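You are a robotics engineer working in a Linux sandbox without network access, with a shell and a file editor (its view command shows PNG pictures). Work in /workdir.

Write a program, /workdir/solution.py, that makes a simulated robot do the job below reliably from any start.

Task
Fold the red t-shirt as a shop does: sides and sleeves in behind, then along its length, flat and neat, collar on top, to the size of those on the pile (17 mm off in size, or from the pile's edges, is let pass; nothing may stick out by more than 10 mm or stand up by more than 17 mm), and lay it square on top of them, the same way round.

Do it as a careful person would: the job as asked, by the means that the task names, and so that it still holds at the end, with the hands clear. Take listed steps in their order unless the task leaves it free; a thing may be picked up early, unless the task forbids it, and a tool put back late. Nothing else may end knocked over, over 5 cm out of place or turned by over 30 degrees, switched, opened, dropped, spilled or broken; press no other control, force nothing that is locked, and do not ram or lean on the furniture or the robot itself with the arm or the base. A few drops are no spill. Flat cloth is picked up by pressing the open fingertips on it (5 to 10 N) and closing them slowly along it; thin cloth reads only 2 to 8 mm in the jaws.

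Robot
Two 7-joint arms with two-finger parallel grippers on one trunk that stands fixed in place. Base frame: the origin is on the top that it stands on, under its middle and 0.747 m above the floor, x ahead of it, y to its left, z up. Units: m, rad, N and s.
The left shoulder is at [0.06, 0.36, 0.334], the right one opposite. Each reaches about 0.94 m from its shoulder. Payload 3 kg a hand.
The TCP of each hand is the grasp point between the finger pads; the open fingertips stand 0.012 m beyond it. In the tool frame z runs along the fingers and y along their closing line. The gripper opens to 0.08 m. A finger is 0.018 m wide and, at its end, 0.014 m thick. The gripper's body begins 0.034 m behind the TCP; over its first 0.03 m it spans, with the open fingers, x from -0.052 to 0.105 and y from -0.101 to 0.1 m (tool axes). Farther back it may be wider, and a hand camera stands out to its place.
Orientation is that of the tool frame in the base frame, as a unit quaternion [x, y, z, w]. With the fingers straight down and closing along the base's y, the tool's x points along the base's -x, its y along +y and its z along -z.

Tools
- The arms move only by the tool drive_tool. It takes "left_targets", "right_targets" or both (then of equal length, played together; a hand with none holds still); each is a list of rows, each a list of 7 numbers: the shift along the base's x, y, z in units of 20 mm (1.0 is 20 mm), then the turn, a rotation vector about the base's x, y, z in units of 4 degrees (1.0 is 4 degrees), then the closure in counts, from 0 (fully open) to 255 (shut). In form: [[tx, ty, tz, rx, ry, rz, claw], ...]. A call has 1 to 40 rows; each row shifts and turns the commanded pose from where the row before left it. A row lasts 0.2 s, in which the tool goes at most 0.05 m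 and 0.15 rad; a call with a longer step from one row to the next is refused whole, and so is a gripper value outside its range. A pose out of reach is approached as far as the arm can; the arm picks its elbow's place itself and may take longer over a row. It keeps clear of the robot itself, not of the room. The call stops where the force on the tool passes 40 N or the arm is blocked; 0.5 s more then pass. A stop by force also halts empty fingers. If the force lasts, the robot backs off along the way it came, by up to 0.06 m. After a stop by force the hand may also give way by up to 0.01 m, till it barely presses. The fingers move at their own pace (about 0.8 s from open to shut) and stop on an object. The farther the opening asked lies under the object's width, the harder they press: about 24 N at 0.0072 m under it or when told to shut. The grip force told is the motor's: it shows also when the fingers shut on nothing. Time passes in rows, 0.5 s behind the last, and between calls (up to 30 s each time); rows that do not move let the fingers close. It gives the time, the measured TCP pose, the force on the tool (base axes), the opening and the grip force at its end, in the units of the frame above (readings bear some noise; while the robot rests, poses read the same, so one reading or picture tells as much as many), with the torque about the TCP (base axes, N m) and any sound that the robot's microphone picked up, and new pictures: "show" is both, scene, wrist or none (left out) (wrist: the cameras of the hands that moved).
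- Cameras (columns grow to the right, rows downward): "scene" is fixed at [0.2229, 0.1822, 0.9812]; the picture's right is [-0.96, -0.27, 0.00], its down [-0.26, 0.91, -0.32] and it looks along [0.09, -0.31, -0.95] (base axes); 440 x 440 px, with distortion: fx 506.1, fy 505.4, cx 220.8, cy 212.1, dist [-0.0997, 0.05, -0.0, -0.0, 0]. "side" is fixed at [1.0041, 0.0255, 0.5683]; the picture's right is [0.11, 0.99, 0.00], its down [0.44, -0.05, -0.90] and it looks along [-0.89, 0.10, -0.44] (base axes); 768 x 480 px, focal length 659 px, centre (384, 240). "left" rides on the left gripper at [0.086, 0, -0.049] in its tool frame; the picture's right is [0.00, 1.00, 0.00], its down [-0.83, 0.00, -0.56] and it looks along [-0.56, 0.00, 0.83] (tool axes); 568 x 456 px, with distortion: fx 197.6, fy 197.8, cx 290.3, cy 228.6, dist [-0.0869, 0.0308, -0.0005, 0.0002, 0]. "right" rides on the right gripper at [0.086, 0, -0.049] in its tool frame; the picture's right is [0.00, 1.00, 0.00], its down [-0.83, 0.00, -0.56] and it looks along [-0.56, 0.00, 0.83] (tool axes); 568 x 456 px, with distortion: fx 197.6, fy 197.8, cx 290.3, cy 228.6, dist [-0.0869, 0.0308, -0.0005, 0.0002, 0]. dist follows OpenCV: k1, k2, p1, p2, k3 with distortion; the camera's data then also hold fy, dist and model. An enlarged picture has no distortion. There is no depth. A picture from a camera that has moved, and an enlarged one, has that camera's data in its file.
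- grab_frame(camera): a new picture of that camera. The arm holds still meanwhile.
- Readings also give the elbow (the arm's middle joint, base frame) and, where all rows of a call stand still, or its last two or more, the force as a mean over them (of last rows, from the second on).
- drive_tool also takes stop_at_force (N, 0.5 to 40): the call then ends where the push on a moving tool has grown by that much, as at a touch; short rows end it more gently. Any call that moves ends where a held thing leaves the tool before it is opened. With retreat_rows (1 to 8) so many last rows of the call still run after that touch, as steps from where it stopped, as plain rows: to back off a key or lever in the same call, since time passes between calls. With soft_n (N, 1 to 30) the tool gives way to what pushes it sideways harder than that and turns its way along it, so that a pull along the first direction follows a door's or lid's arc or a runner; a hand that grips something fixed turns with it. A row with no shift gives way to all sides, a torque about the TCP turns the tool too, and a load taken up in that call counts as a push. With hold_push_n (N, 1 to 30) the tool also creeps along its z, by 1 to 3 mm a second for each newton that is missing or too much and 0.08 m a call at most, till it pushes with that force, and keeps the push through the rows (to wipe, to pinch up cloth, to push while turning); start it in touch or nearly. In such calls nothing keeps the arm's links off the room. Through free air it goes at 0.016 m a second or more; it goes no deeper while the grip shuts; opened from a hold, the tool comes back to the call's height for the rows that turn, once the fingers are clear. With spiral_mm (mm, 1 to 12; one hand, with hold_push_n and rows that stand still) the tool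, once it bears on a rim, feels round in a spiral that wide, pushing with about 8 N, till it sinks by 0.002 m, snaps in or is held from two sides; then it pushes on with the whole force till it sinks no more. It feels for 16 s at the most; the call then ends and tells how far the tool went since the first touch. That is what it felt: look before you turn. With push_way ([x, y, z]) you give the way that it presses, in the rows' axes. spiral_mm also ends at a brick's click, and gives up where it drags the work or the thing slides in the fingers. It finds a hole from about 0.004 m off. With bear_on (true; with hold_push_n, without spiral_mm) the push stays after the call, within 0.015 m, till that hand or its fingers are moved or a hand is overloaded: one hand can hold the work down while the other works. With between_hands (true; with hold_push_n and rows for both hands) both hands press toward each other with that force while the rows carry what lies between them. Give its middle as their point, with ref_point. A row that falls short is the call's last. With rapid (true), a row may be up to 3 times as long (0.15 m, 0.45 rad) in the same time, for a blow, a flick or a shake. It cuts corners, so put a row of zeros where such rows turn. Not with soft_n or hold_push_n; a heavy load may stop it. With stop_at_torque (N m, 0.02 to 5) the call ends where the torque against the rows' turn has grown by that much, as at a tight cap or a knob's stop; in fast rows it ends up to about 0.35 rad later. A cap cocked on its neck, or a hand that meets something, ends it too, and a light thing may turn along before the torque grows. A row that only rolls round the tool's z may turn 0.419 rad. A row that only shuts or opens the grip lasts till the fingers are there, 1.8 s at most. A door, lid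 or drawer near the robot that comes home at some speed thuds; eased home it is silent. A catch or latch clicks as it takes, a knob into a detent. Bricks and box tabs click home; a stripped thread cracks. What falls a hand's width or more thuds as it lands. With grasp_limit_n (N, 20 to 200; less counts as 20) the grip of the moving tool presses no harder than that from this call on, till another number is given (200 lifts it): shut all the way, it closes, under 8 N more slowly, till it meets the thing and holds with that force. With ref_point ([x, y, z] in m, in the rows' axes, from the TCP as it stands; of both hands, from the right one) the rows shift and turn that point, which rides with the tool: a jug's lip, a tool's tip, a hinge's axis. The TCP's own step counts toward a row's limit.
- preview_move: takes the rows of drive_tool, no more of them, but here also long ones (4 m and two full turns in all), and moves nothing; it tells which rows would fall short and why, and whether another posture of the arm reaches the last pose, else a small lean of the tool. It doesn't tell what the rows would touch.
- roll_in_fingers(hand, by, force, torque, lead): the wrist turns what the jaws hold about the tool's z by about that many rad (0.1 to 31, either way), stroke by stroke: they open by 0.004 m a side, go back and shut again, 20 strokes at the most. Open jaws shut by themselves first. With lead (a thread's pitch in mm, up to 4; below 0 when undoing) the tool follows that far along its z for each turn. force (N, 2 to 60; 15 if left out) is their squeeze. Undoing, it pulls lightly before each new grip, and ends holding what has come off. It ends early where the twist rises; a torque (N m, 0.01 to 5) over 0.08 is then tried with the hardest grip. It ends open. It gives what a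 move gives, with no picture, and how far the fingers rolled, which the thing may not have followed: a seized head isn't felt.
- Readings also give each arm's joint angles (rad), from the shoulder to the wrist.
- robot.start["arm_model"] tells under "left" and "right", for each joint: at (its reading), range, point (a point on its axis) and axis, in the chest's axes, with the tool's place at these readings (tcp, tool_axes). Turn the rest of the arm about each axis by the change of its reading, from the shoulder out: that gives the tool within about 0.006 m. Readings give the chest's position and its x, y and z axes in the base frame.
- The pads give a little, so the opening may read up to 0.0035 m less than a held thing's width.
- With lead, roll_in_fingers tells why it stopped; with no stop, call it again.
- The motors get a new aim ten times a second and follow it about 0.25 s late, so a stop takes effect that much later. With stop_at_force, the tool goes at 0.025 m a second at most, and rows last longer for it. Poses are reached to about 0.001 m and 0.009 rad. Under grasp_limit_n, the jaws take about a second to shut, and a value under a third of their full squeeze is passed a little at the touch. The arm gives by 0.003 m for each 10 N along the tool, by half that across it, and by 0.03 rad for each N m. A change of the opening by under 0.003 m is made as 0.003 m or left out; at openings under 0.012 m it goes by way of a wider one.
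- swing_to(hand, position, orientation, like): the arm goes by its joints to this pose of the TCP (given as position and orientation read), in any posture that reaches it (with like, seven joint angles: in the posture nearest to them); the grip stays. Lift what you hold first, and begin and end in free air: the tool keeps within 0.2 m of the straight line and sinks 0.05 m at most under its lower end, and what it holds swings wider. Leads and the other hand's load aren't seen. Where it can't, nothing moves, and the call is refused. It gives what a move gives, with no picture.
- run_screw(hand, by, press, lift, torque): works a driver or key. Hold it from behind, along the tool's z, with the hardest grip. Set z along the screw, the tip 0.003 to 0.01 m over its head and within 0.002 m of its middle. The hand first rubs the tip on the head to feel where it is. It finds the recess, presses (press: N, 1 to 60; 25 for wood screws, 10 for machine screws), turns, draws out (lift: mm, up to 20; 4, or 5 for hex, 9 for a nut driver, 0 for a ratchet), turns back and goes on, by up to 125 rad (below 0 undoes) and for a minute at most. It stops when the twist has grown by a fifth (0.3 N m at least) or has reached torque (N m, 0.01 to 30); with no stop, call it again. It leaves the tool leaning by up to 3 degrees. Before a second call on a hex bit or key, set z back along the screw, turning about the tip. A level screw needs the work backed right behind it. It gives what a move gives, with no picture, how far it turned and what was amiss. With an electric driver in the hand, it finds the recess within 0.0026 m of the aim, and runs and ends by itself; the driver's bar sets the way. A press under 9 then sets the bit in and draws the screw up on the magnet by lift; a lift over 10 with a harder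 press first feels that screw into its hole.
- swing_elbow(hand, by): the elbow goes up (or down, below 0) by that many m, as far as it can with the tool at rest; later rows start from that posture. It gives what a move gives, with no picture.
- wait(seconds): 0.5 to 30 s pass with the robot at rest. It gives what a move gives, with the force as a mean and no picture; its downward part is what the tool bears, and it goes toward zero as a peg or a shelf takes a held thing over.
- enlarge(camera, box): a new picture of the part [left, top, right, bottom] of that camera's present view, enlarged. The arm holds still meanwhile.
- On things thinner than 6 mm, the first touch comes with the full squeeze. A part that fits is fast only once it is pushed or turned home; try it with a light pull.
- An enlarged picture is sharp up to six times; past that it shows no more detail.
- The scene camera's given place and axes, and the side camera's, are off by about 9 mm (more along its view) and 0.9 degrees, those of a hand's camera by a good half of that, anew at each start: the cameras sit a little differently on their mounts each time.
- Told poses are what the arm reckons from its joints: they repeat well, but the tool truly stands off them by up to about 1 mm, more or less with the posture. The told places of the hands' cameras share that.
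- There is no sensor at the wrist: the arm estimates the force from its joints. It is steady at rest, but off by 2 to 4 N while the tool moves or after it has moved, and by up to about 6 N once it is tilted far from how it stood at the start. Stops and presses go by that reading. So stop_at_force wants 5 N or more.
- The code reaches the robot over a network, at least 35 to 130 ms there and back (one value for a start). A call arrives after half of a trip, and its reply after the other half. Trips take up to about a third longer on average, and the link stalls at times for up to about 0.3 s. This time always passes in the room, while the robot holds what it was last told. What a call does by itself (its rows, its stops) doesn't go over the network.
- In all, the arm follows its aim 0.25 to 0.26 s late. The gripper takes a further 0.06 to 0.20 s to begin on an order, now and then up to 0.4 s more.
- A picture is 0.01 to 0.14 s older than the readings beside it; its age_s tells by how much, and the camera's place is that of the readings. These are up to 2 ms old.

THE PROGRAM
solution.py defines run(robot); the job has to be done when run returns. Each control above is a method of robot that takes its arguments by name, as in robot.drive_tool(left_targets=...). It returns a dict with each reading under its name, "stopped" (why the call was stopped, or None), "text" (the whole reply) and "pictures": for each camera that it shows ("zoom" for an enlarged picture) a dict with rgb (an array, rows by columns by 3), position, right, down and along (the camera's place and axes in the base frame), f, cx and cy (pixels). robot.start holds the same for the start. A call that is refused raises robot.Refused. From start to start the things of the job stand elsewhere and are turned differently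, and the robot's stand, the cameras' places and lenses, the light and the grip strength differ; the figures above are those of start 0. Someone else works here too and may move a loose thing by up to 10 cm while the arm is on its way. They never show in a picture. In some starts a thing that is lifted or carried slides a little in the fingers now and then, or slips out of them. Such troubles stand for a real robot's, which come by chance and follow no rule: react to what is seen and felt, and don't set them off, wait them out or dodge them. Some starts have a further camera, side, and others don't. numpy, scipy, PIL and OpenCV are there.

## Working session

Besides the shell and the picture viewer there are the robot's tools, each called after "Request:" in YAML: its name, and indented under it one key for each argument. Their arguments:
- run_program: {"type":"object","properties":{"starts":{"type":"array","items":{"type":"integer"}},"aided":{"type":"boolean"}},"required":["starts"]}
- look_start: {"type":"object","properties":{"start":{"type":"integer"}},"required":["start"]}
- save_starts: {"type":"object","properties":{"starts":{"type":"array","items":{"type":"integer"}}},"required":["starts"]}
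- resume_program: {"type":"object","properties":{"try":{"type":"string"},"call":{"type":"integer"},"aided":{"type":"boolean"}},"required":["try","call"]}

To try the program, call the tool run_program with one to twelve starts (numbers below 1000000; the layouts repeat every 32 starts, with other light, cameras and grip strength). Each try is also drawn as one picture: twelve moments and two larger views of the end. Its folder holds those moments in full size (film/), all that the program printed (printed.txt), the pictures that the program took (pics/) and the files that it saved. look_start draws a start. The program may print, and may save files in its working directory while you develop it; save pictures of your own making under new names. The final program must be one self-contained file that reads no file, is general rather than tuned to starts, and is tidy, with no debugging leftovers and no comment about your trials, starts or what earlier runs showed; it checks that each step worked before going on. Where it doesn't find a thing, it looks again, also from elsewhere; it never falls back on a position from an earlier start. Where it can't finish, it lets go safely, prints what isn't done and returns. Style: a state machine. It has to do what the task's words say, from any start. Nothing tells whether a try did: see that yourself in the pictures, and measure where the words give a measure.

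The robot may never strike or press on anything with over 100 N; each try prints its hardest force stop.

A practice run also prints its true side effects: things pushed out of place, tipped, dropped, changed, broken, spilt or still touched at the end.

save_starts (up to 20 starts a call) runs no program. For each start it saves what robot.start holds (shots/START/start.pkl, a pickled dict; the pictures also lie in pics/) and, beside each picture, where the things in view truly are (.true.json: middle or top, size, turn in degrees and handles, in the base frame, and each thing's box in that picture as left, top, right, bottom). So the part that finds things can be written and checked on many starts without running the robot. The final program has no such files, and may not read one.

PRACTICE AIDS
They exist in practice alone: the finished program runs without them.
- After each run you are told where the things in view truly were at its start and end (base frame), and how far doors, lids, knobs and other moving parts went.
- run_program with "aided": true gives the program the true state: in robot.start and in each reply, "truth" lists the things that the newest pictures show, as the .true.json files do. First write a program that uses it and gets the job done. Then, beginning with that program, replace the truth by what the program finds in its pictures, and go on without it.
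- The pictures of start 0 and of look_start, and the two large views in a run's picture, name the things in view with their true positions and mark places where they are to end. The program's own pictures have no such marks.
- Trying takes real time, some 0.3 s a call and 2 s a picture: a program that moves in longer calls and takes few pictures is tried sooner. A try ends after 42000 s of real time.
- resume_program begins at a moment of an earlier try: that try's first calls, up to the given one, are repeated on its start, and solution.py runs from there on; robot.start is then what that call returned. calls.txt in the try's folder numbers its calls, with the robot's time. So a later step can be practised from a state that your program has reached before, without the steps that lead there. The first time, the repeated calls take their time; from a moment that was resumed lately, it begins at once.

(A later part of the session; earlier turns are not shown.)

```bash
cd /workdir/dev; sed -n 290,562p m40_hands.py
```

```text
    def spreading(self, grips, turns, margin):
        """The ways to hang cloth between two grips and lay it down away from the robot, to within a margin of the edge.

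        The fingers close by so many degrees off the line between the hands.
        """
        apart = norm(grips["left"].place - grips["right"].place)
        half = np.clip(0.44, apart + 0.005, apart + 0.06) / 2
        cloth = mirrored([[0, 0.16, 0], [0.15, 0.17, 0], [0.3, 0.22, 0.11]])
        hands = {h: [[-0.04, SIDE[h] * half, 0.33], [0.28, SIDE[h] * half, 0.02], [0.17, SIDE[h] * half, 0.02],
                     [0, SIDE[h] * 0.15, 0]] for h in HANDS}
        level, options = self.table.height, []
        for site in self.sites(range(-30, 31, 5), cloth, hands, lambda origins, angle: (
                (angle / 15) ** 2 + 20 * np.linalg.norm(origins - [0.16, 0], axis=1)
                + 200 * np.maximum(0, 0.33 - self.table.inset(origins)))):
            room = min(self.table.inset(site.place([0, side * half])) for side in (1, -1))
            end = min(0.28, (room - margin) / (site.axes[0] @ self.table.normal))
            path = [(0.12, 0.365, 0.24), (-0.04, 0.365, 0.24), (-0.01, 0.29, 0.14), (end, 0.305 - end, 0.24)]
            last = end - 0.3 * (0.28 - end)
            ways = {h: [Way(at(site.place([along, SIDE[h] * half]), level + height), give=FREE, speed=speed)
                        for along, height, speed in path] + [Way(at(site.place([last, SIDE[h] * half]), level + 0.02))]
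                    for h in HANDS}
            for hand, turn in zip(HANDS, turns):
                ways[hand][0].spin = wrap(site.angle + 90 * SIDE[hand] + turn - grips[hand].closing)
            options += self.pinching(grips, ways)
        return options

    def folding(self, spans, closing, opening, thickness):
        """The ways to fold with both hands. Each span is a place to pinch and the place to lay it on."""
        def apart(start):
            outward = start - spans[:, 0].mean(axis=0)
            return np.interp(norm(outward), [0.06, 0.13], [22, 0]) * unit(outward)

        def grip(start, end):
            """Both fingers bear, the outer one a little more. After misses they open wider, and then close the other way."""
            misses = self.misses(start)
            square = direction(closing + 90 + 90 * (misses == 2 and norm(apart(start)) < 5))
            return Grip(start, heading(square) - 90, 15, opening + 0.006 * misses,
                        apart(start) @ square * square + 1.5 * unit(start - end))

        def arc(start, end):
            middle, level = (start + end) / 2, self.table.height + 0.008
            ways = [Way(at(middle + (start - middle) * math.cos(a), level + 0.75 * norm(start - middle) * math.sin(a)),
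                        speed=0.15) for a in np.radians([45, 90, 135])]
            ways[1].give, ways[1].lean = (15, 20, 20), apart(start)
            return ways + [Way(at(end, self.table.height + thickness), give=(15, 20, 12),
                               lean=20 * unit(end - start) + apart(start), speed=0.12)]

        orders = sorted((dict(zip(HANDS, np.array(order))) for order in (spans, spans[::-1])),
                        key=lambda order: sum(self.awkward(h, span, 0).sum() - 20 * SIDE[h] * span[0, 1]
                                              for h, span in order.items()))
        return [ways for order in orders for ways in self.pinching(
            {h: grip(*span) for h, span in order.items()}, {h: arc(*span) for h, span in order.items()})]

    def sliding(self, places, frame, goal):
        """The ways to slide cloth from one frame to another with both hands, on two of these places of its own."""
        turn, middle = wrap(goal.angle - frame.angle), places.mean(axis=0)
        steps = int(abs(turn) // 15) + 1
        paths = np.array([frame.toward(goal, share, middle).place(places) for share in np.linspace(0, 1, steps + 1)])
        left, right = ((self.awkward(h, paths, 0) + excess(0.035 - self.table.inset(paths))).max(axis=0) for h in HANDS)
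        apart = paths[:, :, None] - paths[:, None]
        prices = left[:, None] + right + (0.3 * excess(0.24 - np.linalg.norm(apart, axis=-1))
                                          + 0.02 * excess(0.15 - apart[..., 1])).max(axis=0)
        # Cloth that trails behind a hand stays smooth; far ahead of both hands it wrinkles.
        drifts = Frame((0, 0), frame.angle + turn / 2).own(paths[-1, ::3] - paths[0, ::3])
        drifts /= np.maximum(np.linalg.norm(drifts, axis=1, keepdims=True), 0.05)
        offsets = places[::3] - places[:, None]
        ahead = (np.linalg.norm(offsets, axis=-1) * np.linalg.norm(drifts, axis=1) + (offsets * drifts).sum(axis=-1)) / 2
        prices += 3 * excess(np.minimum(ahead[:, None], ahead) - 0.05).mean(axis=-1)
        options = []
        for pair in zip(*np.unravel_index(np.argsort(prices, axis=None)[:9:4], prices.shape)):
            options += self.pinching(
                {h: Grip(paths[0, i], heading(paths[:, i].mean(axis=0) - self.body.arms[h].foot) + 90 - turn / 2, 60, 0.02)
                 for h, i in zip(HANDS, pair)},
                {h: [Way(at(place, self.table.height), spin=turn / steps, speed=0.1) for place in paths[1:, i]]
                 for h, i in zip(HANDS, pair)})
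        return options

    def stroking(self, frame, flap, width, half=BODY):
        """The ways to stroke open a flap of this width, while the other hand holds the shirt down from behind."""
        rim, way = FLAPS[flap]
        first, last = frame.place(rim.mean(axis=0) + np.outer([-min(2 * width + 0.035, 0.275), 0.025], way))
        opening = min(0.7 * norm(rim[-1] - rim[0]), 0.075)
        level, along, options = self.table.height, unit(last - first), []
        holds = frame.place(Grid((0.025, 0.04 - half), (0.22 + 0.11 * abs(way[1]), half - 0.03), 0.02).xy.reshape(-1, 2))
        gaps = np.linalg.norm(first - holds, axis=1) + 1e-6
        prices = (0.3 * excess(0.24 - gaps) + 0.1 * excess(0.93 - (first - holds) @ along / gaps)
                  + excess(0.04 - self.table.inset(holds)))
        for hand in self.nearest_first(last):
            holder = OTHER[hand]
            crossed = 0.02 * excess(0.1 - SIDE[holder] * (holds - first)[:, 1])
            for hold in scattered(holds, prices + crossed + self.awkward(holder, holds, 0), 2):
                options += self.pinching(
                    {holder: self.easy_grip(holder, hold, 0.05), hand: Grip(first, heading(along) + 90, 12, opening, 5 * along)},
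                    {holder: [Way(at(hold, level))] * 2,
                     hand: [Way(at(place, level + SKIM), speed=0.1) for place in (first, last)]})
        return options

    def laying(self, frame, level, pile, hands=HANDS):
        """The ways to lift a folded shirt by its fold and lay it on a pile, collar end first.

        The pinches reach in as far as the sleeves, so that the side folds don't swing open as it hangs.
        """
        goal, hang = pile.frame, pile.top + HANGING
        turn = wrap(goal.angle - frame.angle)
        halfway = Frame((frame.place([0.08, 0]) + goal.place([0.225, 0])) / 2, frame.angle + turn / 2)
        halfway.origin[0] = max(halfway.origin[0], 0.3)
        steps = [(frame, 0.04, level + 0.1, 0, 15), (frame, 0.08, hang + 0.03, 0, 25),
                 (halfway, 0, hang + 0.04, turn / 2, 30), (goal, 0.217, hang + 0.03, turn / 2, 35),
                 (goal, 0.207, hang, 0, 35), (goal, 0.115, hang - 0.092, 0, 30), (goal, BITE - 0.026, pile.top + 0.014, 0, 12)]
        grips, ways = {}, {}
        for hand in hands:
            side = SIDE[hand] * np.sign(goal.axes[1, 1]) * (len(hands) - 1)
            grips[hand] = Grip(frame.place([BITE / 2 - 0.004, 0.05 * side]), frame.angle, 3 + 5 * abs(side),
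                               BITE + 0.008, 15 * side * frame.axes[1])
            ways[hand] = [Way(at(site.place([along, 0.05 * side]), height), give=(3 * abs(side), 12, roll), spin=spin,
                              lean=20 * side * site.axes[1], speed=0.15, rows=8 if height == hang else 3)
                          for site, along, height, spin, roll in steps]
        return self.pinching(grips, ways, level)

    def dragging(self, legs):
        """The ways to draw the pile through these shifts, by a hand on its top."""
        places, top = self.pile.middle + np.array(legs), self.pile.top
        return [ways for hand in self.nearest_first(places[0]) for ways in self.pinching(
            {hand: Grip(self.pile.middle, heading(places[0] - self.body.arms[hand].foot) + 90, 60, 0.075)},
            {hand: [Way(at(place, top), speed=0.08) for place in places]}, top)]

    def patting(self, place, opening, play):
        """The ways to press on the top of the pile at this place, with the fingers across it to within so many degrees."""
        grip, top = Grip(place, self.pile.frame.angle + 90, play, opening), self.pile.top
        return [ways for hand in self.nearest_first(place) for ways in self.pinching({hand: grip}, {hand: [Way(at(place, top))]}, top)]

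    def nearest_first(self, place):
        return sorted(HANDS, key=lambda hand: norm(place - self.body.arms[hand].foot))

    def cost(self, options, enough=14.0, pile=None):
        """The cost of the easiest of these moves with the pile standing so; infinite where there is no way."""
        self.body.pile = pile or self.pile
        try:
            return self.body.plan(options, enough).cost
        except NoWay:
            return math.inf
        finally:
            self.body.pile = self.pile

    def holds(self, hand):
        return self.body.now[hand].claw == SHUT and self.body.opening(hand) > 0.0008

    def misses(self, place):
        """How often a pinch near this place has taken no cloth since the last one that held."""
        return min(3, sum(norm(place - missed) < 0.07 for missed in self.missed))

    def yielded(self, hand):
        """How far the fingertips stand above the place that they are told."""
        return self.body.tip(hand)[2] - self.body.now[hand].pose[2]

    def press(self, ways, thickness):
        """Goes gently down toward these waypoints till the fingertips bear on cloth of at most this thickness.

        The push is felt by how far the arm gives. Gives the places to tell the hands for a light push. These
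        always lie above the table top, on which the closing fingers would judder.
        """
        body = self.body
        floors = {h: touching(w) for h, w in ways.items()}
        self.check(body.move({h: [Way(floors[h] + (thickness + left) * UP, claw=w.claw, speed=speed)
                                  for left, speed in ((0.024, 0.15), (0.009, 0.04), (0.004, 0.013))] for h, w in ways.items()}))
        unloaded, free = {h: np.clip(self.yielded(h), -0.004, 0.001) for h in ways}, body.last
        lowest = {h: self.table.height + tip_rise(w.pitch) + 0.0005 - unloaded[h] for h, w in ways.items()}

        def bears(hand):
            force = body.last[hand + "_ft_force"][2] - free[hand + "_ft_force"][2]
            return (self.yielded(hand) - unloaded[hand] > (0.0008 if force > 2 else 0.0016)
                    or body.now[hand].pose[2] < lowest[hand] + 0.0002)

        for _ in range(round((thickness + 0.02) / 0.0025)):
            steps = {h: [Way(at(floors[h], max(body.now[h].pose[2] - 0.0025, lowest[h])))] for h in ways if not bears(h)}
            if not steps:
                return {h: at(floors[h], max(body.tip(h)[2] - unloaded[h] - LIGHT_PUSH, lowest[h])) for h in ways}
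            if body.fell_short():
                break
            self.check(body.move(steps))
        raise Trouble("the fingertips found nothing to bear on")

    def touch(self, plan, outline, thickness):
        """Sets the fingertips on the cloth as planned, unless it has been moved. Gives the places for a light push."""
        self.begin(plan)
        # A tall heap looks different from close by, so the second look is trusted.
        self.doubt = bool(outline) and not self.doubt and not all(self.unmoved(outline, h, w[2].tip) for h, w in plan.ways.items())
        if self.doubt:
            raise Trouble("the t-shirt is no longer where it was seen")
        return self.press({h: w[2] for h, w in plan.ways.items()}, thickness)

    def pinch(self, plan, outline, thickness):
        """Takes the grips of a plan. Gives the rest of the plan."""
        body, tips = self.body, self.touch(plan, outline, thickness)
        for _ in range(4):
            openings = np.arange(max(map(body.opening, tips)), 0.012, -0.006)
            # Cloth that buckles between the closing fingers may stop the move.
            stopped = body.move({h: [Way(tip, claw=claw_for(opening)) for opening in openings]
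                                 + [Way(claw=SHUT), Way(tip + 0.011 * UP)] for h, tip in tips.items()})
            if not stopped:
                break
        self.check(stopped)
        empty = [tip[:2] for hand, tip in tips.items() if not self.holds(hand)]
        self.missed = self.missed + empty if empty else []
        if empty:
            raise Trouble("a pinch took no cloth")
        return part(plan.ways, 3)

    def push(self, plan, outline, thickness, deeper=0.0):
        """Sets the open fingertips on cloth and takes them along a plan from that height."""
        tips = self.touch(plan, outline, thickness)
        ways = {h: [Way(w.tip + tip - plan.ways[h][2].tip - deeper * UP, w.yaw, w.pitch, w.roll, EXACT, speed=w.speed)
                    for w in plan.ways[h][2:]] for h, tip in tips.items()}
        self.check(self.body.move(part(ways, 0, -3), jolts=3))
        self.leave(ways)

    def drag(self, shift, thickness, cloth=None):
        """Draws the pile along by this shift, round the outline of cloth on the table."""
        bend = self.routes(shift[None], cloth)[1][0]
        self.stand_aside(self.nearest_first(self.pile.middle + bend)[1])
        self.push(self.body.plan(self.dragging((bend, shift + LAG * unit(shift - bend)))), None, thickness, FIRM_PUSH)
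        self.set_pile(self.pile.moved(shift))

    def carry(self, ways):
        """Carries the pinched cloth along the rest of a plan and lets go of it."""
        self.check(self.body.move(part(ways, 0, -3)))
        if not all(self.holds(hand) for hand in ways):
            raise Trouble("the cloth slipped out of the fingers")
        self.leave(ways)

    def leave(self, ways):
        """Makes the last steps of a plan, which open the hands and lift them, as far as there is room."""
        self.check(self.try_moves(part(ways, -3, last) for last in (None, -1, -2)))

    def try_moves(self, moves):
        """Makes the first of these moves that there is room for."""
        for ways in moves:
            try:
                return self.body.move(ways)
            except NoWay:
                continue
        return None

    def let_go(self):
        """Puts down on the table whatever is held, opens the hands and lifts them clear."""
        body, level = self.body, self.table.height
        holding = [h for h in HANDS if self.holds(h)]
        if holding and max(body.tip(h)[2] for h in holding) > level + 0.05:
            middle = np.mean([body.tip(h) for h in holding], axis=0)
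            shift = at(self.open_place(holding[0]) - middle[:2], 0)
            self.try_moves({h: [Way(body.tip(h) + share * shift, give=FREE),
                                Way(at(body.tip(h) + share * shift, level + height), give=FREE)] for h in holding}
                           for height in (0.05, 0.1) for share in (1.0, 0.7, 0.4))
        body.move({h: [Way(claw=claw_for(0.04))] for h in HANDS})
        self.lift()

    def lift(self):
        """Raises the hands that are low, and takes them apart."""
        body = self.body
        for hand in sorted(HANDS, key=lambda h: -body.tip(h)[2]):
            tip = body.tip(hand)
            outward, apart = unit(tip[:2] - body.arms[hand].foot), unit((tip - body.tip(OTHER[hand]))[:2])
            shifts = 0.04 * apart, 0.06 * outward, 0.1 * direction(0), -0.08 * outward
            self.try_moves({hand: [Way(tip + at(shift, 0.1) / 4), Way(at(tip[:2] + shift, body.table + height), give=give)]}
                           for height in (0.2, 0.1) if body.table + height > tip[2] + 0.02
                           for give in (FREE, None) for shift in shifts)

    def withdraw(self):
        """Takes each hand toward a place in front of its own shoulder, in the posture that the arm has."""
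        for hand in HANDS:
            tip, home = self.body.tip(hand), np.array([0.36, 0.42 * SIDE[hand], 0.38])
            self.try_moves({hand: [Way(tip + share * (home - tip), give=FREE)]} for share in (1.0, 0.6, 0.3))
```

```bash
cd /workdir/dev; cat rp.py ed.py mk.py sm.sh; cat some.sh; sh sm.sh 078 2>&1 | cut -c1-260 | head -120
```

```text
"""rebuilds a job at a look of a run, on the kinematic stand-in"""
from ov import *
import fake
from world import explain
def rebuild(run,n,at=None):
    L=log(run); sn=snaps(run); r=fake.Fake(S,int(run.split('start')[1])%32); j=S.Job(r)
    d=sn[max(k for k in sn if k<=n)]; j.__dict__.update(d['job']); j.bench.__dict__.update(d['bench']); b=j.body; b.walls=d['walls']; b.table=j.bench.table.height; b.pile=j.bench.pile
    e=[x for x in L[:at or n] if 'left_orientation' in x][-1]; b.take_reading(e,S.HANDS)
    lk=[x for x in looks(run) if x[0]<=n][-1]; j.outline=draw(*lk[1:])[1]; j.bench.look=lambda *a:j.outline
    return j
def sub(f,a,b,new):
    s=open(f).read(); i=s.index(a); j=s.index(b,i) if b else len(s); open(f,'w').write(s[:i]+new+s[j:])
def rep(f,a,b):
    s=open(f).read(); assert s.count(a)==1,(a,s.count(a)); open(f,'w').write(s.replace(a,b))
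M0,M1,M2,M3,M4,M5='m00_head.py m10_motion.py m20_camera.py m30_sight.py m40_hands.py m50_job.py'.split()
"""mk.py [final] | [CONF-expr] [TRY n] [extra.py]: builds solution.py (n = Spy number of a move call with a snapshot)"""
import sys,glob,pickle,zlib,base64,os,re
os.chdir('/workdir/dev'); src=''.join(open(f).read() for f in sorted(glob.glob('m[0-9]*.py'))); a=sys.argv[1:]
if a[:1]!=['final']:
    snaps={}; extra=''.join(open(x).read() for x in a if x.endswith('.py')); a=[x for x in a if not x.endswith('.py')]
    if len(a)>2:
        d=pickle.load(open(f'../runs/{a[1]}/snaps.pkl','rb'))[int(a[2])]; snaps[d['t']]=base64.b64encode(zlib.compress(pickle.dumps(d))).decode()
        L=pickle.load(open(f'../runs/{a[1]}/log.pkl','rb')); n=len(open(f'../runs/{a[1]}/calls.txt').read().strip().split('\n')); print('resume',a[1],'at call',n-len(L)+int(a[2]),d['state'])
    src+=open('x_dev.py').read()+open('x_run.py').read()+extra+f'\nCONF=dict({a[0] if a else ""})\nSNAPS={snaps!r}\n'
open('../solution.py','w').write(src)
# sm.sh RUN: one line of states for each try
for d in /workdir/runs/$1_start*; do echo "== $(basename $d): $(grep '^#\|^END\|HALT\|CRASH' $d/notes.txt | awk '/^#/{ if($3=="inspect") printf "(%s) ",$9; else if($3!~/survey|gauge|align_cameras|make_room|check_folds|measure_pile|size_up|locate_pile|finish/) printf "%s:%s ",$3,substr($2,3,length($2)-3); next}{printf "%s ",$0}' | sed 's/fold_//g;s/lay_by_//g;s/_out//g')"; grep '^PRINT\|^TEXT\|Error' $d/notes.txt | sed "s,^TEXT [0-9]*,TEXT," | cut -c1-150 | uniq -c; done
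cd /workdir/dev; export OMP_NUM_THREADS=1 OPENBLAS_NUM_THREADS=1
echo "$@" | tr ' ' '\n' | xargs -P2 -n1 python3 world.py | sort -n | sed 's/draw_out/draw/g;s/fold_//g' | cut -c1-420; python3 lays.py "$@"
== 078_start321: (0.22) draw:46 (0.47) spread:62 (0.69) spread:80 (0.72) smooth:99 slide:99 (0.73) smooth:112 (0.91) side:127 side:143 slide:143 side:159 length:174 check_packet:193 slide:196 recover:196 check_packet:202 slide:205 recover:205 check_packet:211 
      1 PRINT slide: not enough reach for the left arm near [0.28 0.18 0.09]
      3 PRINT slide: not enough reach for the left arm near [0.29 0.18 0.09]
      1 PRINT slide: not enough reach for the left arm near [0.28 0.18 0.09]
      1 PRINT slide: not enough reach for the left arm near [0.29 0.18 0.09]
      1 PRINT draw_out: a pinch took no cloth
      1 PRINT check_folds: a side fold is not straight
      1 PRINT edges beyond those of the pile: [[2, -1], [6, 2]] mm, standing up: 20 mm
      1 PRINT edges beyond those of the pile: [[8, 2], [7, 0]] mm, standing up: 13 mm
      1 PRINT edges beyond those of the pile: [[8, 3], [7, 0]] mm, standing up: 11 mm
      1 PRINT edges beyond those of the pile: [[7, 8], [5, 4]] mm, standing up: 11 mm
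      1 PRINT Done: the red t-shirt lies folded on the pile.
== 078_start323: (0.22) draw:46 (0.45) spread:62 (0.56) spread:80 (0.6) smooth:99 slide:99 (0.58) smooth:114 (0.76) smooth:129 (0.83) side:145 side:161 slide:161 side:176 length:192 slide:192 length:208 recover:222 length:227 check_packet:246 slide:249 check_p
      1 PRINT fold_length: a pinch took no cloth
      1 PRINT edges beyond those of the pile: [[-7, 11], [-1, 2]] mm, standing up: 19 mm
      1 PRINT edges beyond those of the pile: [[1, 12], [-2, 2]] mm, standing up: 13 mm
      1 PRINT edges beyond those of the pile: [[2, 13], [0, 2]] mm, standing up: 12 mm
      1 PRINT edges beyond those of the pile: [[3, 13], [0, 1]] mm, standing up: 12 mm
      1 PRINT edges beyond those of the pile: [[4, 13], [0, 1]] mm, standing up: 11 mm
      1 PRINT Done: the red t-shirt lies folded on the pile.
== 078_start327: (0.22) draw:55 gather:55 (0.22) draw:86 (0.44) spread:102 (0.61) spread:119 (0.72) smooth:137 slide:137 (0.73) smooth:151 (0.96) side:167 side:182 length:197 check_packet:215 recover:228 (0.23) draw:234 (0.31) draw:248 (0.42) spread:265 (0.62)
      2 PRINT check_packet: the folded t-shirt has not got the size of the others, with its front on top
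      1 PRINT edges beyond those of the pile: [[-9, 25], [-2, 10]] mm, standing up: 22 mm
      1 PRINT edges beyond those of the pile: [[-4, 25], [-3, 11]] mm, standing up: 19 mm
      1 PRINT edges beyond those of the pile: [[-2, 25], [-3, 13]] mm, standing up: 15 mm
      1 PRINT edges beyond those of the pile: [[-3, 27], [-3, 13]] mm, standing up: 13 mm
      1 PRINT check_pile: the t-shirt does not lie flat and square on the pile
== 078_start330: (0.22) draw:46 (0.45) spread:62 (0.68) spread:79 (0.7) smooth:98 slide:98 (0.68) smooth:111 (0.79) smooth:126 (0.79) side:140 side:156 slide:156 side:171 length:186 slide:186 length:202 check_packet:221 fetch_pile:224 check_packet:245 carry:24
      1 PRINT edges beyond those of the pile: [[-5, 5], [8, -1]] mm, standing up: 24 mm
      1 PRINT edges beyond those of the pile: [[5, 5], [8, -5]] mm, standing up: 17 mm
      1 PRINT edges beyond those of the pile: [[7, 5], [7, -5]] mm, standing up: 12 mm
      1 PRINT edges beyond those of the pile: [[9, 6], [7, -5]] mm, standing up: 12 mm
      2 PRINT edges beyond those of the pile: [[10, 9], [3, 4]] mm, standing up: 12 mm
      1 PRINT edges beyond those of the pile: [[10, 10], [3, 4]] mm, standing up: 12 mm
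      1 PRINT check_pile: the t-shirt does not lie flat and square on the pile
      1 PRINT slide: the t-shirt is no longer where it was seen
      1 PRINT edges beyond those of the pile: [[-7, 20], [14, 16]] mm, standing up: 16 mm
      1 PRINT edges beyond those of the pile: [[-1, 20], [14, 14]] mm, standing up: 11 mm
      1 PRINT check_pile: the t-shirt does not lie flat and square on the pile
== 078_start332: (0.22) draw:46 (0.4) spread:63 (0.77) smooth:80 slide:80 (0.77) smooth:93 (0.95) side:111 side:127 slide:127 side:142 length:156 slide:156 length:172 check_packet:190 slide:193 check_packet:210 fetch_pile:213 recover:228 check_packet:232 fetch
      1 PRINT fetch_pile: a move was stopped: stopped in row 3 (right hand): the force on the tool passed its limit at 42 N (the readings are from after the s
      1 PRINT edges beyond those of the pile: [[-1, 7], [-6, -6]] mm, standing up: 28 mm
      1 PRINT edges beyond those of the pile: [[5, 10], [-7, -4]] mm, standing up: 15 mm
      1 PRINT edges beyond those of the pile: [[7, 11], [-6, -3]] mm, standing up: 13 mm
      1 PRINT edges beyond those of the pile: [[6, 14], [-6, -1]] mm, standing up: 14 mm
      1 PRINT check_pile: the t-shirt does not lie flat and square on the pile
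      1 PRINT edges beyond those of the pile: [[-4, 15], [3, -2]] mm, standing up: 21 mm
      1 PRINT edges beyond those of the pile: [[-2, 17], [2, -2]] mm, standing up: 16 mm
      1 PRINT edges beyond those of the pile: [[5, 17], [2, -2]] mm, standing up: 14 mm
      1 PRINT edges beyond those of the pile: [[6, 18], [2, -2]] mm, standing up: 14 mm
      1 PRINT check_pile: the t-shirt does not lie flat and square on the pile
== 078_start336: (0.22) draw:46 (0.41) spread:63 (0.57) spread:81 (0.73) smooth:99 slide:99 (0.71) smooth:113 (0.83) side:128 side:143 slide:143 side:158 length:174 slide:174 length:190 check_packet:208 slide:211 recover:216 check_packet:223 slide:226 check_pa
      1 PRINT slide: the t-shirt is no longer where it was seen
      1 PRINT edges beyond those of the pile: [[2, -2], [13, -2]] mm, standing up: 19 mm
      1 PRINT edges beyond those of the pile: [[7, -2], [13, -4]] mm, standing up: 12 mm
      1 PRINT edges beyond those of the pile: [[7, -2], [13, -4]] mm, standing up: 8 mm
      1 PRINT Done: the red t-shirt lies folded on the pile.
== 078_start337: recover:70 (0.22) draw:74 (0.47) spread:91 (0.6) spread:109 (0.71) side:127 slide:127 smooth:140 side:156 side:172 slide:172 side:186 length:201 slide:201 length:217 recover:236 recover:241 recover:246 recover:251 recover:256 recover:261 (0.2)
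      1 PRINT make_room: the pile is not in sight
      6 PRINT locate_pile: the pile is not in sight
      1 PRINT draw_out: the t-shirt is no longer where it was seen
      1 PRINT fold_side: the cloth slipped out of the fingers
      1 PRINT check_folds: the t-shirt has lost its shape
== 078_start340: (0.22) draw:46 gather:46 (0.21) draw:64 (0.43) spread:81 (0.55) spread:99 (0.65) smooth:117 slide:117 (0.66) smooth:131 (0.88) smooth:146 (0.94) smooth:161 (0.94) spread:175 (0.62) spread:193 recover:208 (0.61) spread:212 (0.36) draw:229 (0.35
      1 PRINT spread: a pinch took no cloth
      1 PRINT edges beyond those of the pile: [[-3, 16], [9, 17]] mm, standing up: 19 mm
      1 PRINT edges beyond those of the pile: [[1, 19], [9, 17]] mm, standing up: 12 mm
      1 PRINT edges beyond those of the pile: [[1, 19], [9, 18]] mm, standing up: 8 mm
      1 PRINT check_pile: the t-shirt does not lie flat and square on the pile
     13 PRINT gather: not enough room for the right arm near [ 0.66 -0.42  0.31]
== 078_start342: (0.22) draw:46 (0.47) spread:63 (0.71) smooth:81 slide:81 (0.72) smooth:94 (0.9) side:109 side:124 slide:124 side:140 length:156 slide:156 length:172 check_packet:191 slide:194 check_packet:212 carry:215 check_pile:233 pat:241 check_pile:264 p
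      1 PRINT edges beyond those of the pile: [[-5, 2], [-7, 7]] mm, standing up: 26 mm
      1 PRINT edges beyond those of the pile: [[5, 8], [-9, 6]] mm, standing up: 19 mm
      1 PRINT edges beyond those of the pile: [[6, 8], [-9, 5]] mm, standing up: 15 mm
      1 PRINT edges beyond those of the pile: [[6, 10], [-9, 4]] mm, standing up: 14 mm
      1 PRINT Done: the red t-shirt lies folded on the pile.
== 078_start346: (0.22) draw:46 gather:46 (0.22) draw:63 (0.53) spread:80 (0.56) spread:97 (0.71) smooth:116 slide:116 (0.72) smooth:129 (0.92) smooth:145 (0.92) smooth:159 (0.94) side:174 side:188 slide:188 side:202 length:216 slide:216 length:232 check_packe
      1 PRINT edges beyond those of the pile: [[-2, -5], [-3, -2]] mm, standing up: 31 mm
      1 PRINT edges beyond those of the pile: [[2, -2], [-3, -6]] mm, standing up: 18 mm
      1 PRINT edges beyond those of the pile: [[6, 1], [-2, -5]] mm, standing up: 14 mm
      1 PRINT edges beyond those of the pile: [[7, 2], [-1, -5]] mm, standing up: 14 mm
      1 PRINT edges beyond those of the pile: [[3, 4], [-4, -6]] mm, standing up: 16 mm
      1 PRINT edges beyond those of the pile: [[3, 7], [-3, -6]] mm, standing up: 14 mm
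      1 PRINT edges beyond those of the pile: [[3, 7], [-3, -5]] mm, standing up: 15 mm
      1 PRINT Done: the red t-shirt lies folded on the pile.
== 078_start349: (0.22) draw:72 (0.4) spread:89 (0.71) spread:106 (0.7) smooth:125 slide:125 (0.71) smooth:138 (0.62) smooth:153 (0.79) smooth:169 (0.79) smooth:169 (0.81) smooth:187 (0.81) smooth:202 (0.82) spread:216 (0.56) spread:233 (0.73) smooth:251 slide
      1 PRINT edges beyond those of the pile: [[4, 5], [9, 4]] mm, standing up: 19 mm
      1 PRINT edges beyond those of the pile: [[10, 5], [9, 2]] mm, standing up: 11 mm
      1 PRINT edges beyond those of the pile: [[9, 8], [5, 5]] mm, standing up: 11 mm
      1 PRINT Done: the red t-shirt lies folded on the pile.
== 078_start350: (0.22) draw:46 (0.47) spread:63 (0.72) smooth:81 slide:81 (0.69) smooth:95 (0.81) side:109 side:124 slide:124 side:139 length:155 check_packet:173 slide:176 check_packet:193 carry:196 check_pile:213 pat:221 check_pile:245 pat:252 check_pile:27
      1 PRINT edges beyond those of the pile: [[-12, 8], [3, -2]] mm, standing up: 23 mm
      1 PRINT edges beyond those of the pile: [[-2, 8], [2, -5]] mm, standing up: 13 mm
      1 PRINT edges beyond those of the pile: [[0, 8], [3, -5]] mm, standing up: 11 mm
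      1 PRINT Done: the red t-shirt lies folded on the pile.
```

```bash
cd /workdir/dev; cat m30_sight.py
```

```text
def tones(rgb, ground):
    """The colours in units of the table top's, which is the bright part of the given cells."""
    values = rgb[ground].astype(np.float32)
    white = np.median(values[values[:, 1] >= np.percentile(values[:, 1], 80)], axis=0)
    return np.moveaxis((cv2.GaussianBlur(rgb.astype(np.float32), (0, 0), 0.7) + 3) / (white + 3), 2, 0)


def is_red(red, green, blue):
    return (red > 1.32 * green) & (red > 1.28 * blue) & (green * green < 1.3 * red * blue)


def is_blue(red, green, blue):
    return (blue > 1.35 * red) & (blue > 1.16 * green)


def is_red_or_blue(*tone):
    return is_red(*tone) | is_blue(*tone)


def largest_patch(mask):
    """The largest connected part of a mask, with its holes filled."""
    mask = cv2.morphologyEx(mask.astype(np.uint8), cv2.MORPH_OPEN, np.ones((3, 3), np.uint8))
    contours = cv2.findContours(mask, cv2.RETR_EXTERNAL, cv2.CHAIN_APPROX_SIMPLE)[0]
    patch = np.zeros_like(mask)
    if contours:
        cv2.drawContours(patch, [max(contours, key=cv2.contourArea)], 0, 1, -1)
    return patch > 0


# ----------------------------------------------------------------------------------------------
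# Shapes
#
# A place on a shirt is two numbers: how far up from the hem, and how far to the left of the middle.
# ----------------------------------------------------------------------------------------------

BODY, SHOULDER, LENGTH = 0.156, 0.419, 0.436
SLEEVE_TIP = np.array([0.33, 0.248])
HALF_SHIRT = np.array([[0, BODY], [0.253, BODY], [0.25, 0.199], SLEEVE_TIP, [0.384, 0.16], [0.421, 0.07],
                       [LENGTH, 0.054], [0.425, 0.03]])
# The parts of the upper edge that may lie folded over: places along each, and the way to stroke it open.
FLAPS = [(np.linspace([0.425, -0.05], [0.425, 0.05], 9), direction(0))] + [
    (np.linspace(first, last, 9) * [1, side], direction(side * way)) for side in (1, -1)
    for first, last, way in (([0.412, 0.1], [0.349, 0.222], 27), ([0.325, 0.243], [0.275, 0.213], 95))]
PACKET = np.array([0.22, 0.18])


def pattern(right=-1.0, left=1.0, bottom=0.0):
    """Points evenly spread round a t-shirt that is cut off at these lines."""
    corners = np.vstack([HALF_SHIRT, HALF_SHIRT[::-1] * [1, -1]])
    for column, bound, sign in ((1, right, 1), (1, left, -1), (0, bottom, 1)):
        kept = []
        for a, b in zip(corners, np.roll(corners, -1, axis=0)):
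            in_a, in_b = sign * (a[column] - bound), sign * (b[column] - bound)
            kept += [a] if in_a >= 0 else []
            kept += [a + (b - a) * in_a / (in_a - in_b)] if in_a * in_b < 0 else []
        corners = np.array(kept)
    corners = np.vstack([corners, corners[:1]])
    run = np.r_[0, np.cumsum(np.linalg.norm(np.diff(corners, axis=0), axis=1))]
    marks = np.arange(0, run[-1], 0.006)
    return np.c_[np.interp(marks, run, corners[:, 0]), np.interp(marks, run, corners[:, 1])]


def packet_pattern(size=PACKET):
    """Points round a folded t-shirt, counted from the middle of its fold."""
    return pattern(-size[1] / 2, size[1] / 2, LENGTH - size[0]) - [LENGTH - size[0], 0]


class Frame:
    """A shirt's own axes on the table: the origin, the heading from hem to collar, and the scales."""

    def __init__(self, origin, angle, scale=(1.0, 1.0)):
        self.origin, self.angle, self.scale = np.array(origin, float), float(angle), np.array(scale, float)
        self.axes = np.array([direction(angle), direction(angle + 90)])

    def place(self, own):
        return self.origin + (np.asarray(own, float) * self.scale) @ self.axes

    def own(self, xy):
        return (np.asarray(xy, float)[..., :2] - self.origin) @ self.axes.T / self.scale

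    def offset(self, other, own):
        """How far these places of its own lie at most from where another frame has them."""
        return np.linalg.norm(self.place(own) - other.place(own), axis=1).max()

    def toward(self, goal, share, pivot):
        """The frame so far on the way to another, with this place of its own going straight."""
        turned = Frame((1 - share) * self.place(pivot) + share * goal.place(pivot),
                       self.angle + share * wrap(goal.angle - self.angle))
        return Frame(turned.place(-pivot), turned.angle)


class Outline:
    """A patch of one colour on a level plane, as far as all the pictures agree on it."""

    def __init__(self, pictures, colour, height, table, grid):
        self.grid, self.height = grid, height
        on_table = table.covers(grid.xy)
        self.seen, coloured, ruled_out = np.zeros((3, *grid.shape), bool)
        for picture in pictures:
            rgb, seen = grid.flatten(picture, height)
            seen &= on_table & picture.unhidden(np.dstack([grid.xy, np.full(grid.shape, height)]))
            if seen.any():
                mask = seen & colour(*tones(rgb, seen))
                coloured |= mask
                ruled_out |= seen & ~ndimage.binary_fill_holes(mask)
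                self.seen |= seen
        self.mask = largest_patch(self.seen & ~ruled_out)
        self.area = self.mask.sum() * grid.cell ** 2
        self.points, self.print_points = grid.xy[self.mask], grid.xy[self.mask & ~coloured]
        self.printed = len(self.print_points) * grid.cell ** 2
        self.middle = self.points.mean(axis=0) if self.area else None
        inside, outside, self.in_view, self.plain = (
            grid.cell * (cv2.distanceTransform(m.astype(np.uint8), cv2.DIST_L2, 5) - 0.5)
            for m in (self.mask | ~self.seen, ~self.mask, self.seen, self.mask & coloured))
        self.depths = np.where(self.mask, inside, -outside)

    def depth(self, xy):
        """How far inside the patch these places are."""
        return self.grid.sample(self.depths, xy, -0.1)

    def shows(self, xy):
        return self.grid.sample(self.in_view, xy) > 0.006

    def agreement(self, xy, within=0.007):
        """For each of these places, how well it lies on the outline, from 0 to 1; unseen ones count a half."""
        return np.where(self.shows(xy), np.exp(-(self.depth(xy) / within) ** 2), 0.5)

    def refine(self, frame, points):
        """The frame near this one in which the points lie best on the outline."""
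        middle = points.mean(axis=0)

        def framed(x):
            trial = Frame((0, 0), frame.angle + 300 * x[2], frame.scale * (1 + 5 * x[3:]))
            return Frame(frame.place(middle) + x[:2] - trial.place(middle), trial.angle, trial.scale)

        def gaps(x):
            trial = framed(x)
            xy = trial.place(points)
            return np.r_[self.depth(xy) * self.shows(xy), np.repeat(0.015 * (trial.scale - 1), 8)]

        x = np.zeros(5)
        for softness in (0.01, 0.003):
            x = optimize.least_squares(gaps, x, loss="cauchy", f_scale=softness, x_scale=0.01, max_nfev=15).x
        return framed(x)

    def fit(self, points, angles=range(0, 360, 4)):
        """The frame in which a pattern lies best on the outline, going by its lower edge."""
        angles, cells, bottom = np.array(angles, float), self.points[::5], points[:, 0].min()
        low = points[points[:, 0] < bottom + 0.05, 1]
        frames = []
        for angle in angles:
            own = Frame((0, 0), angle).own(cells)
            edge = np.percentile(own[:, 0], 2) - 0.006
            across = np.percentile(own[own[:, 0] < edge + 0.05, 1], [2, 98]).mean()
            frames.append(Frame(Frame((0, 0), angle).place([edge - bottom, across - (low.min() + low.max()) / 2]), angle))
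        scores = np.array([self.agreement(f.place(points), 0.014).mean() for f in frames])
        best = []
        while len(best) < 4 and scores.max() > 0:
            best.append(self.refine(frames[scores.argmax()], points))
            scores[np.abs(wrap(angles - angles[scores.argmax()])) < 25] = 0
        return max(best, key=lambda f: self.agreement(f.place(points), 0.005).mean() - np.abs(f.scale - 1).sum())

    def hem(self):
        """The frame of a t-shirt whose hem lies flat on the robot's side of the patch; None if there is no such hem."""
        points = pattern()[pattern()[:, 0] < 0.06]
        frame = self.fit(points, range(-60, 61, 4))
        agreement, parts = self.agreement(frame.place(points), 0.01), np.sign(points[:, 1]) * (points[:, 0] > 0.004)
        fits = all(agreement[parts == part].mean() > 0.8 for part in (-1, 0, 1)) and abs(frame.scale[1] - 1) < 0.08
        return Frame(frame.origin, frame.angle) if fits else None

    def hull(self):
        return cv2.convexHull(self.points.astype(np.float32))[:, 0]

    def tip(self, place, inset):
        """A place to pinch the corner near this place, and the heading in which that corner points."""
        near = self.points[np.linalg.norm(self.points - place, axis=1) < 0.04]
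        outward = unit(place - near.mean(axis=0))
        return place - inset * outward, heading(outward)

    def edge(self, frame, axis, side, first, last):
        """The frame's own places on the edge that faces along one of its axes, from first to last on the other."""
        own = frame.own(self.points)
        slices = [own[np.abs(own[:, 1 - axis] - mark) < 0.003] for mark in np.arange(first, last, 0.006)]
        places = np.reshape([cells[np.argmax(side * cells[:, axis])] for cells in slices if len(cells)], (-1, 2))
        return places[self.shows(frame.place(places))]

    def shortfall(self, places, way):
        """How far the patch ends short of each of these places, going along this way; zero where that end is not in view."""
        backs = np.arange(0, 0.26, 0.003)
        short = backs[(self.depth(places[:, None] - np.outer(backs, way)) > 0).argmax(axis=1)]
        return short * self.shows(places - np.outer(short, way))

    def farthest(self, place):
        return self.points[np.linalg.norm(self.points - place, axis=1).argmax()]


# ----------------------------------------------------------------------------------------------
# The table and the pile
# ----------------------------------------------------------------------------------------------

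# The plates under the arms: the middle of the left one, and half their size.
PLATE, PLATE_HALF = np.array([0.03, 0.36]), np.array([0.13, 0.10])
# How far under its top a folded shirt is widest.
ROUNDING = 0.009


def box_distance(offsets, half):
    beyond = np.abs(offsets) - half
    return np.linalg.norm(np.maximum(beyond, 0), axis=-1) + np.minimum(beyond.max(axis=-1), 0)


def beside_plates(xy):
    return box_distance(np.stack([xy[..., 0], np.abs(xy[..., 1])], -1) - PLATE, PLATE_HALF)


class Table:
    """The top that the robot stands on: its height, its front edge and its sides."""

    def __init__(self, pictures, height):
        self.height, along = height, np.arange(-0.42, 0.421, 0.012)
        angle, far, _ = self.nearest_edge(pictures, np.arange(-45, 45.1), np.arange(0.24, 0.86, 0.004), along)
        angle, self.far, _ = self.nearest_edge(pictures, angle + np.arange(-2, 2.1, 0.25), far + np.arange(-0.012, 0.03, 0.002),
                                               along, contrast=1.0)
        self.normal, self.sides = direction(angle), []

    def nearest_edge(self, pictures, angles, fars, along, contrast=0.06):
        """Heading and distance of the nearest long straight edge, and how clear it is."""
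        grid, slopes = Grid((-0.1, -1.0), (0.9, 1.0), 0.004), []
        for picture in pictures:
            rgb, seen = grid.flatten(picture, self.height)
            tone = cv2.GaussianBlur(np.log(rgb.astype(np.float32) + 12), (0, 0), 1.0)
            slopes.append((*np.gradient(tone, axis=(0, 1)), cv2.erode(seen.astype(np.uint8), grid.disc(0.012))))
        score = np.zeros((len(angles), len(fars)))
        for row, normal in zip(score, map(direction, angles)):
            cells = np.round(grid.index(fars[:, None, None] * normal + along[:, None] * perp(normal))).astype(int)
            cells = tuple(np.moveaxis(np.clip(cells, 0, np.array(grid.shape) - 1), 2, 0))
            edges = [(np.linalg.norm(dx[cells] * normal[0] + dy[cells] * normal[1], axis=-1)
                      - 2 * np.linalg.norm(dy[cells] * normal[0] - dx[cells] * normal[1], axis=-1)) * seen[cells]
                     for dx, dy, seen in slopes]
            row += np.clip(np.max(edges, axis=0) / contrast, 0, 1).mean(axis=1)
        profile = score.max(axis=0)
        first = int(np.argmax(profile >= 0.7 * profile.max()))
        peak = first + int(np.argmax(profile[first:first + 8]))
        return angles[np.argmax(score[:, peak])], fars[peak], profile[peak]

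    def find_sides(self, pictures, places):
        """Finds the sides, which lie beyond the arms' plates and beyond these places."""
        for side in (1, -1):
            outward = side * perp(self.normal)
            least = max(PLATE * [1, side] @ outward + 0.04, (places @ outward).max())
            _, far, clear = self.nearest_edge(pictures, [heading(outward)], least + np.arange(0, 0.5, 0.004),
                                              -side * (self.far - np.arange(0.02, 0.3, 0.008)), contrast=0.03)
            self.sides.append((outward, far if clear > 0.5 else least + 0.03))

    def inset(self, xy):
        return self.far - np.asarray(xy)[..., :2] @ self.normal

    def beyond_sides(self, xy):
        return np.max([xy @ outward - far for outward, far in self.sides], axis=0, initial=-1.0)

    def covers(self, xy):
        return (self.inset(xy) > 0.002) & (self.beyond_sides(xy) < 0.04)


class Pile:
    """The folded shirts: the height of their top, and its frame with the origin in the middle of the fold."""

    def __init__(self, pictures, table):
        wide = Grid((-0.1, -0.85), (0.8, 0.85), 0.005)
        found = max((Outline([p], is_blue, table.height + 0.05, table, wide) for p in pictures), key=lambda o: o.area)
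        if found.area < 0.02:
            raise Trouble("the pile is not in sight")
        self.middle, self.top = found.middle, table.height + 0.06
        self.measure(pictures, table)

    def measure(self, pictures, table):
        outline = Outline(pictures, is_blue, self.top - ROUNDING, table, Grid(self.middle - 0.25, self.middle + 0.25, 0.0015))
        if outline.area < 0.02:
            raise Trouble("the pile is not in sight")
        fitted = outline.fit(packet_pattern())
        frame = Frame(fitted.origin, fitted.angle)
        own = frame.own(outline.points)
        self.size = np.ptp(own, axis=0)
        self.frame = Frame(frame.place(own.min(axis=0) + [0, self.size[1] / 2]), frame.angle)
        self.middle = self.frame.place([self.size[0] / 2, 0])

    def surface(self, pictures, lowest, highest):
        """Points all over the pile, short of its rim, with their heights above its top."""
        points = relief(pictures, Grid(self.middle - 0.17, self.middle + 0.17, 0.0012), self.top + np.arange(lowest, highest, 0.001))
        return points[self.beside(points) < -0.022] - self.top * UP

    def moved(self, shift):
        """The pile as it would stand after this shift."""
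        pile = copy.copy(self)
        pile.frame, pile.middle = Frame(self.frame.origin + shift, self.frame.angle), self.middle + shift
        return pile

    def overhang(self, xy):
        """How far these places reach beyond the fold and the right side, and beyond the collar and the left side."""
        own = self.frame.own(xy) - [self.size[0] / 2, 0]
        return np.array([-own.min(axis=0), own.max(axis=0)]) - self.size / 2

    def beside(self, xy):
        return box_distance(self.frame.own(xy) - [self.size[0] / 2, 0], self.size / 2 + 0.006)

    def distance(self, points):
        return np.maximum(self.beside(points), points[..., 2] - self.top)
```

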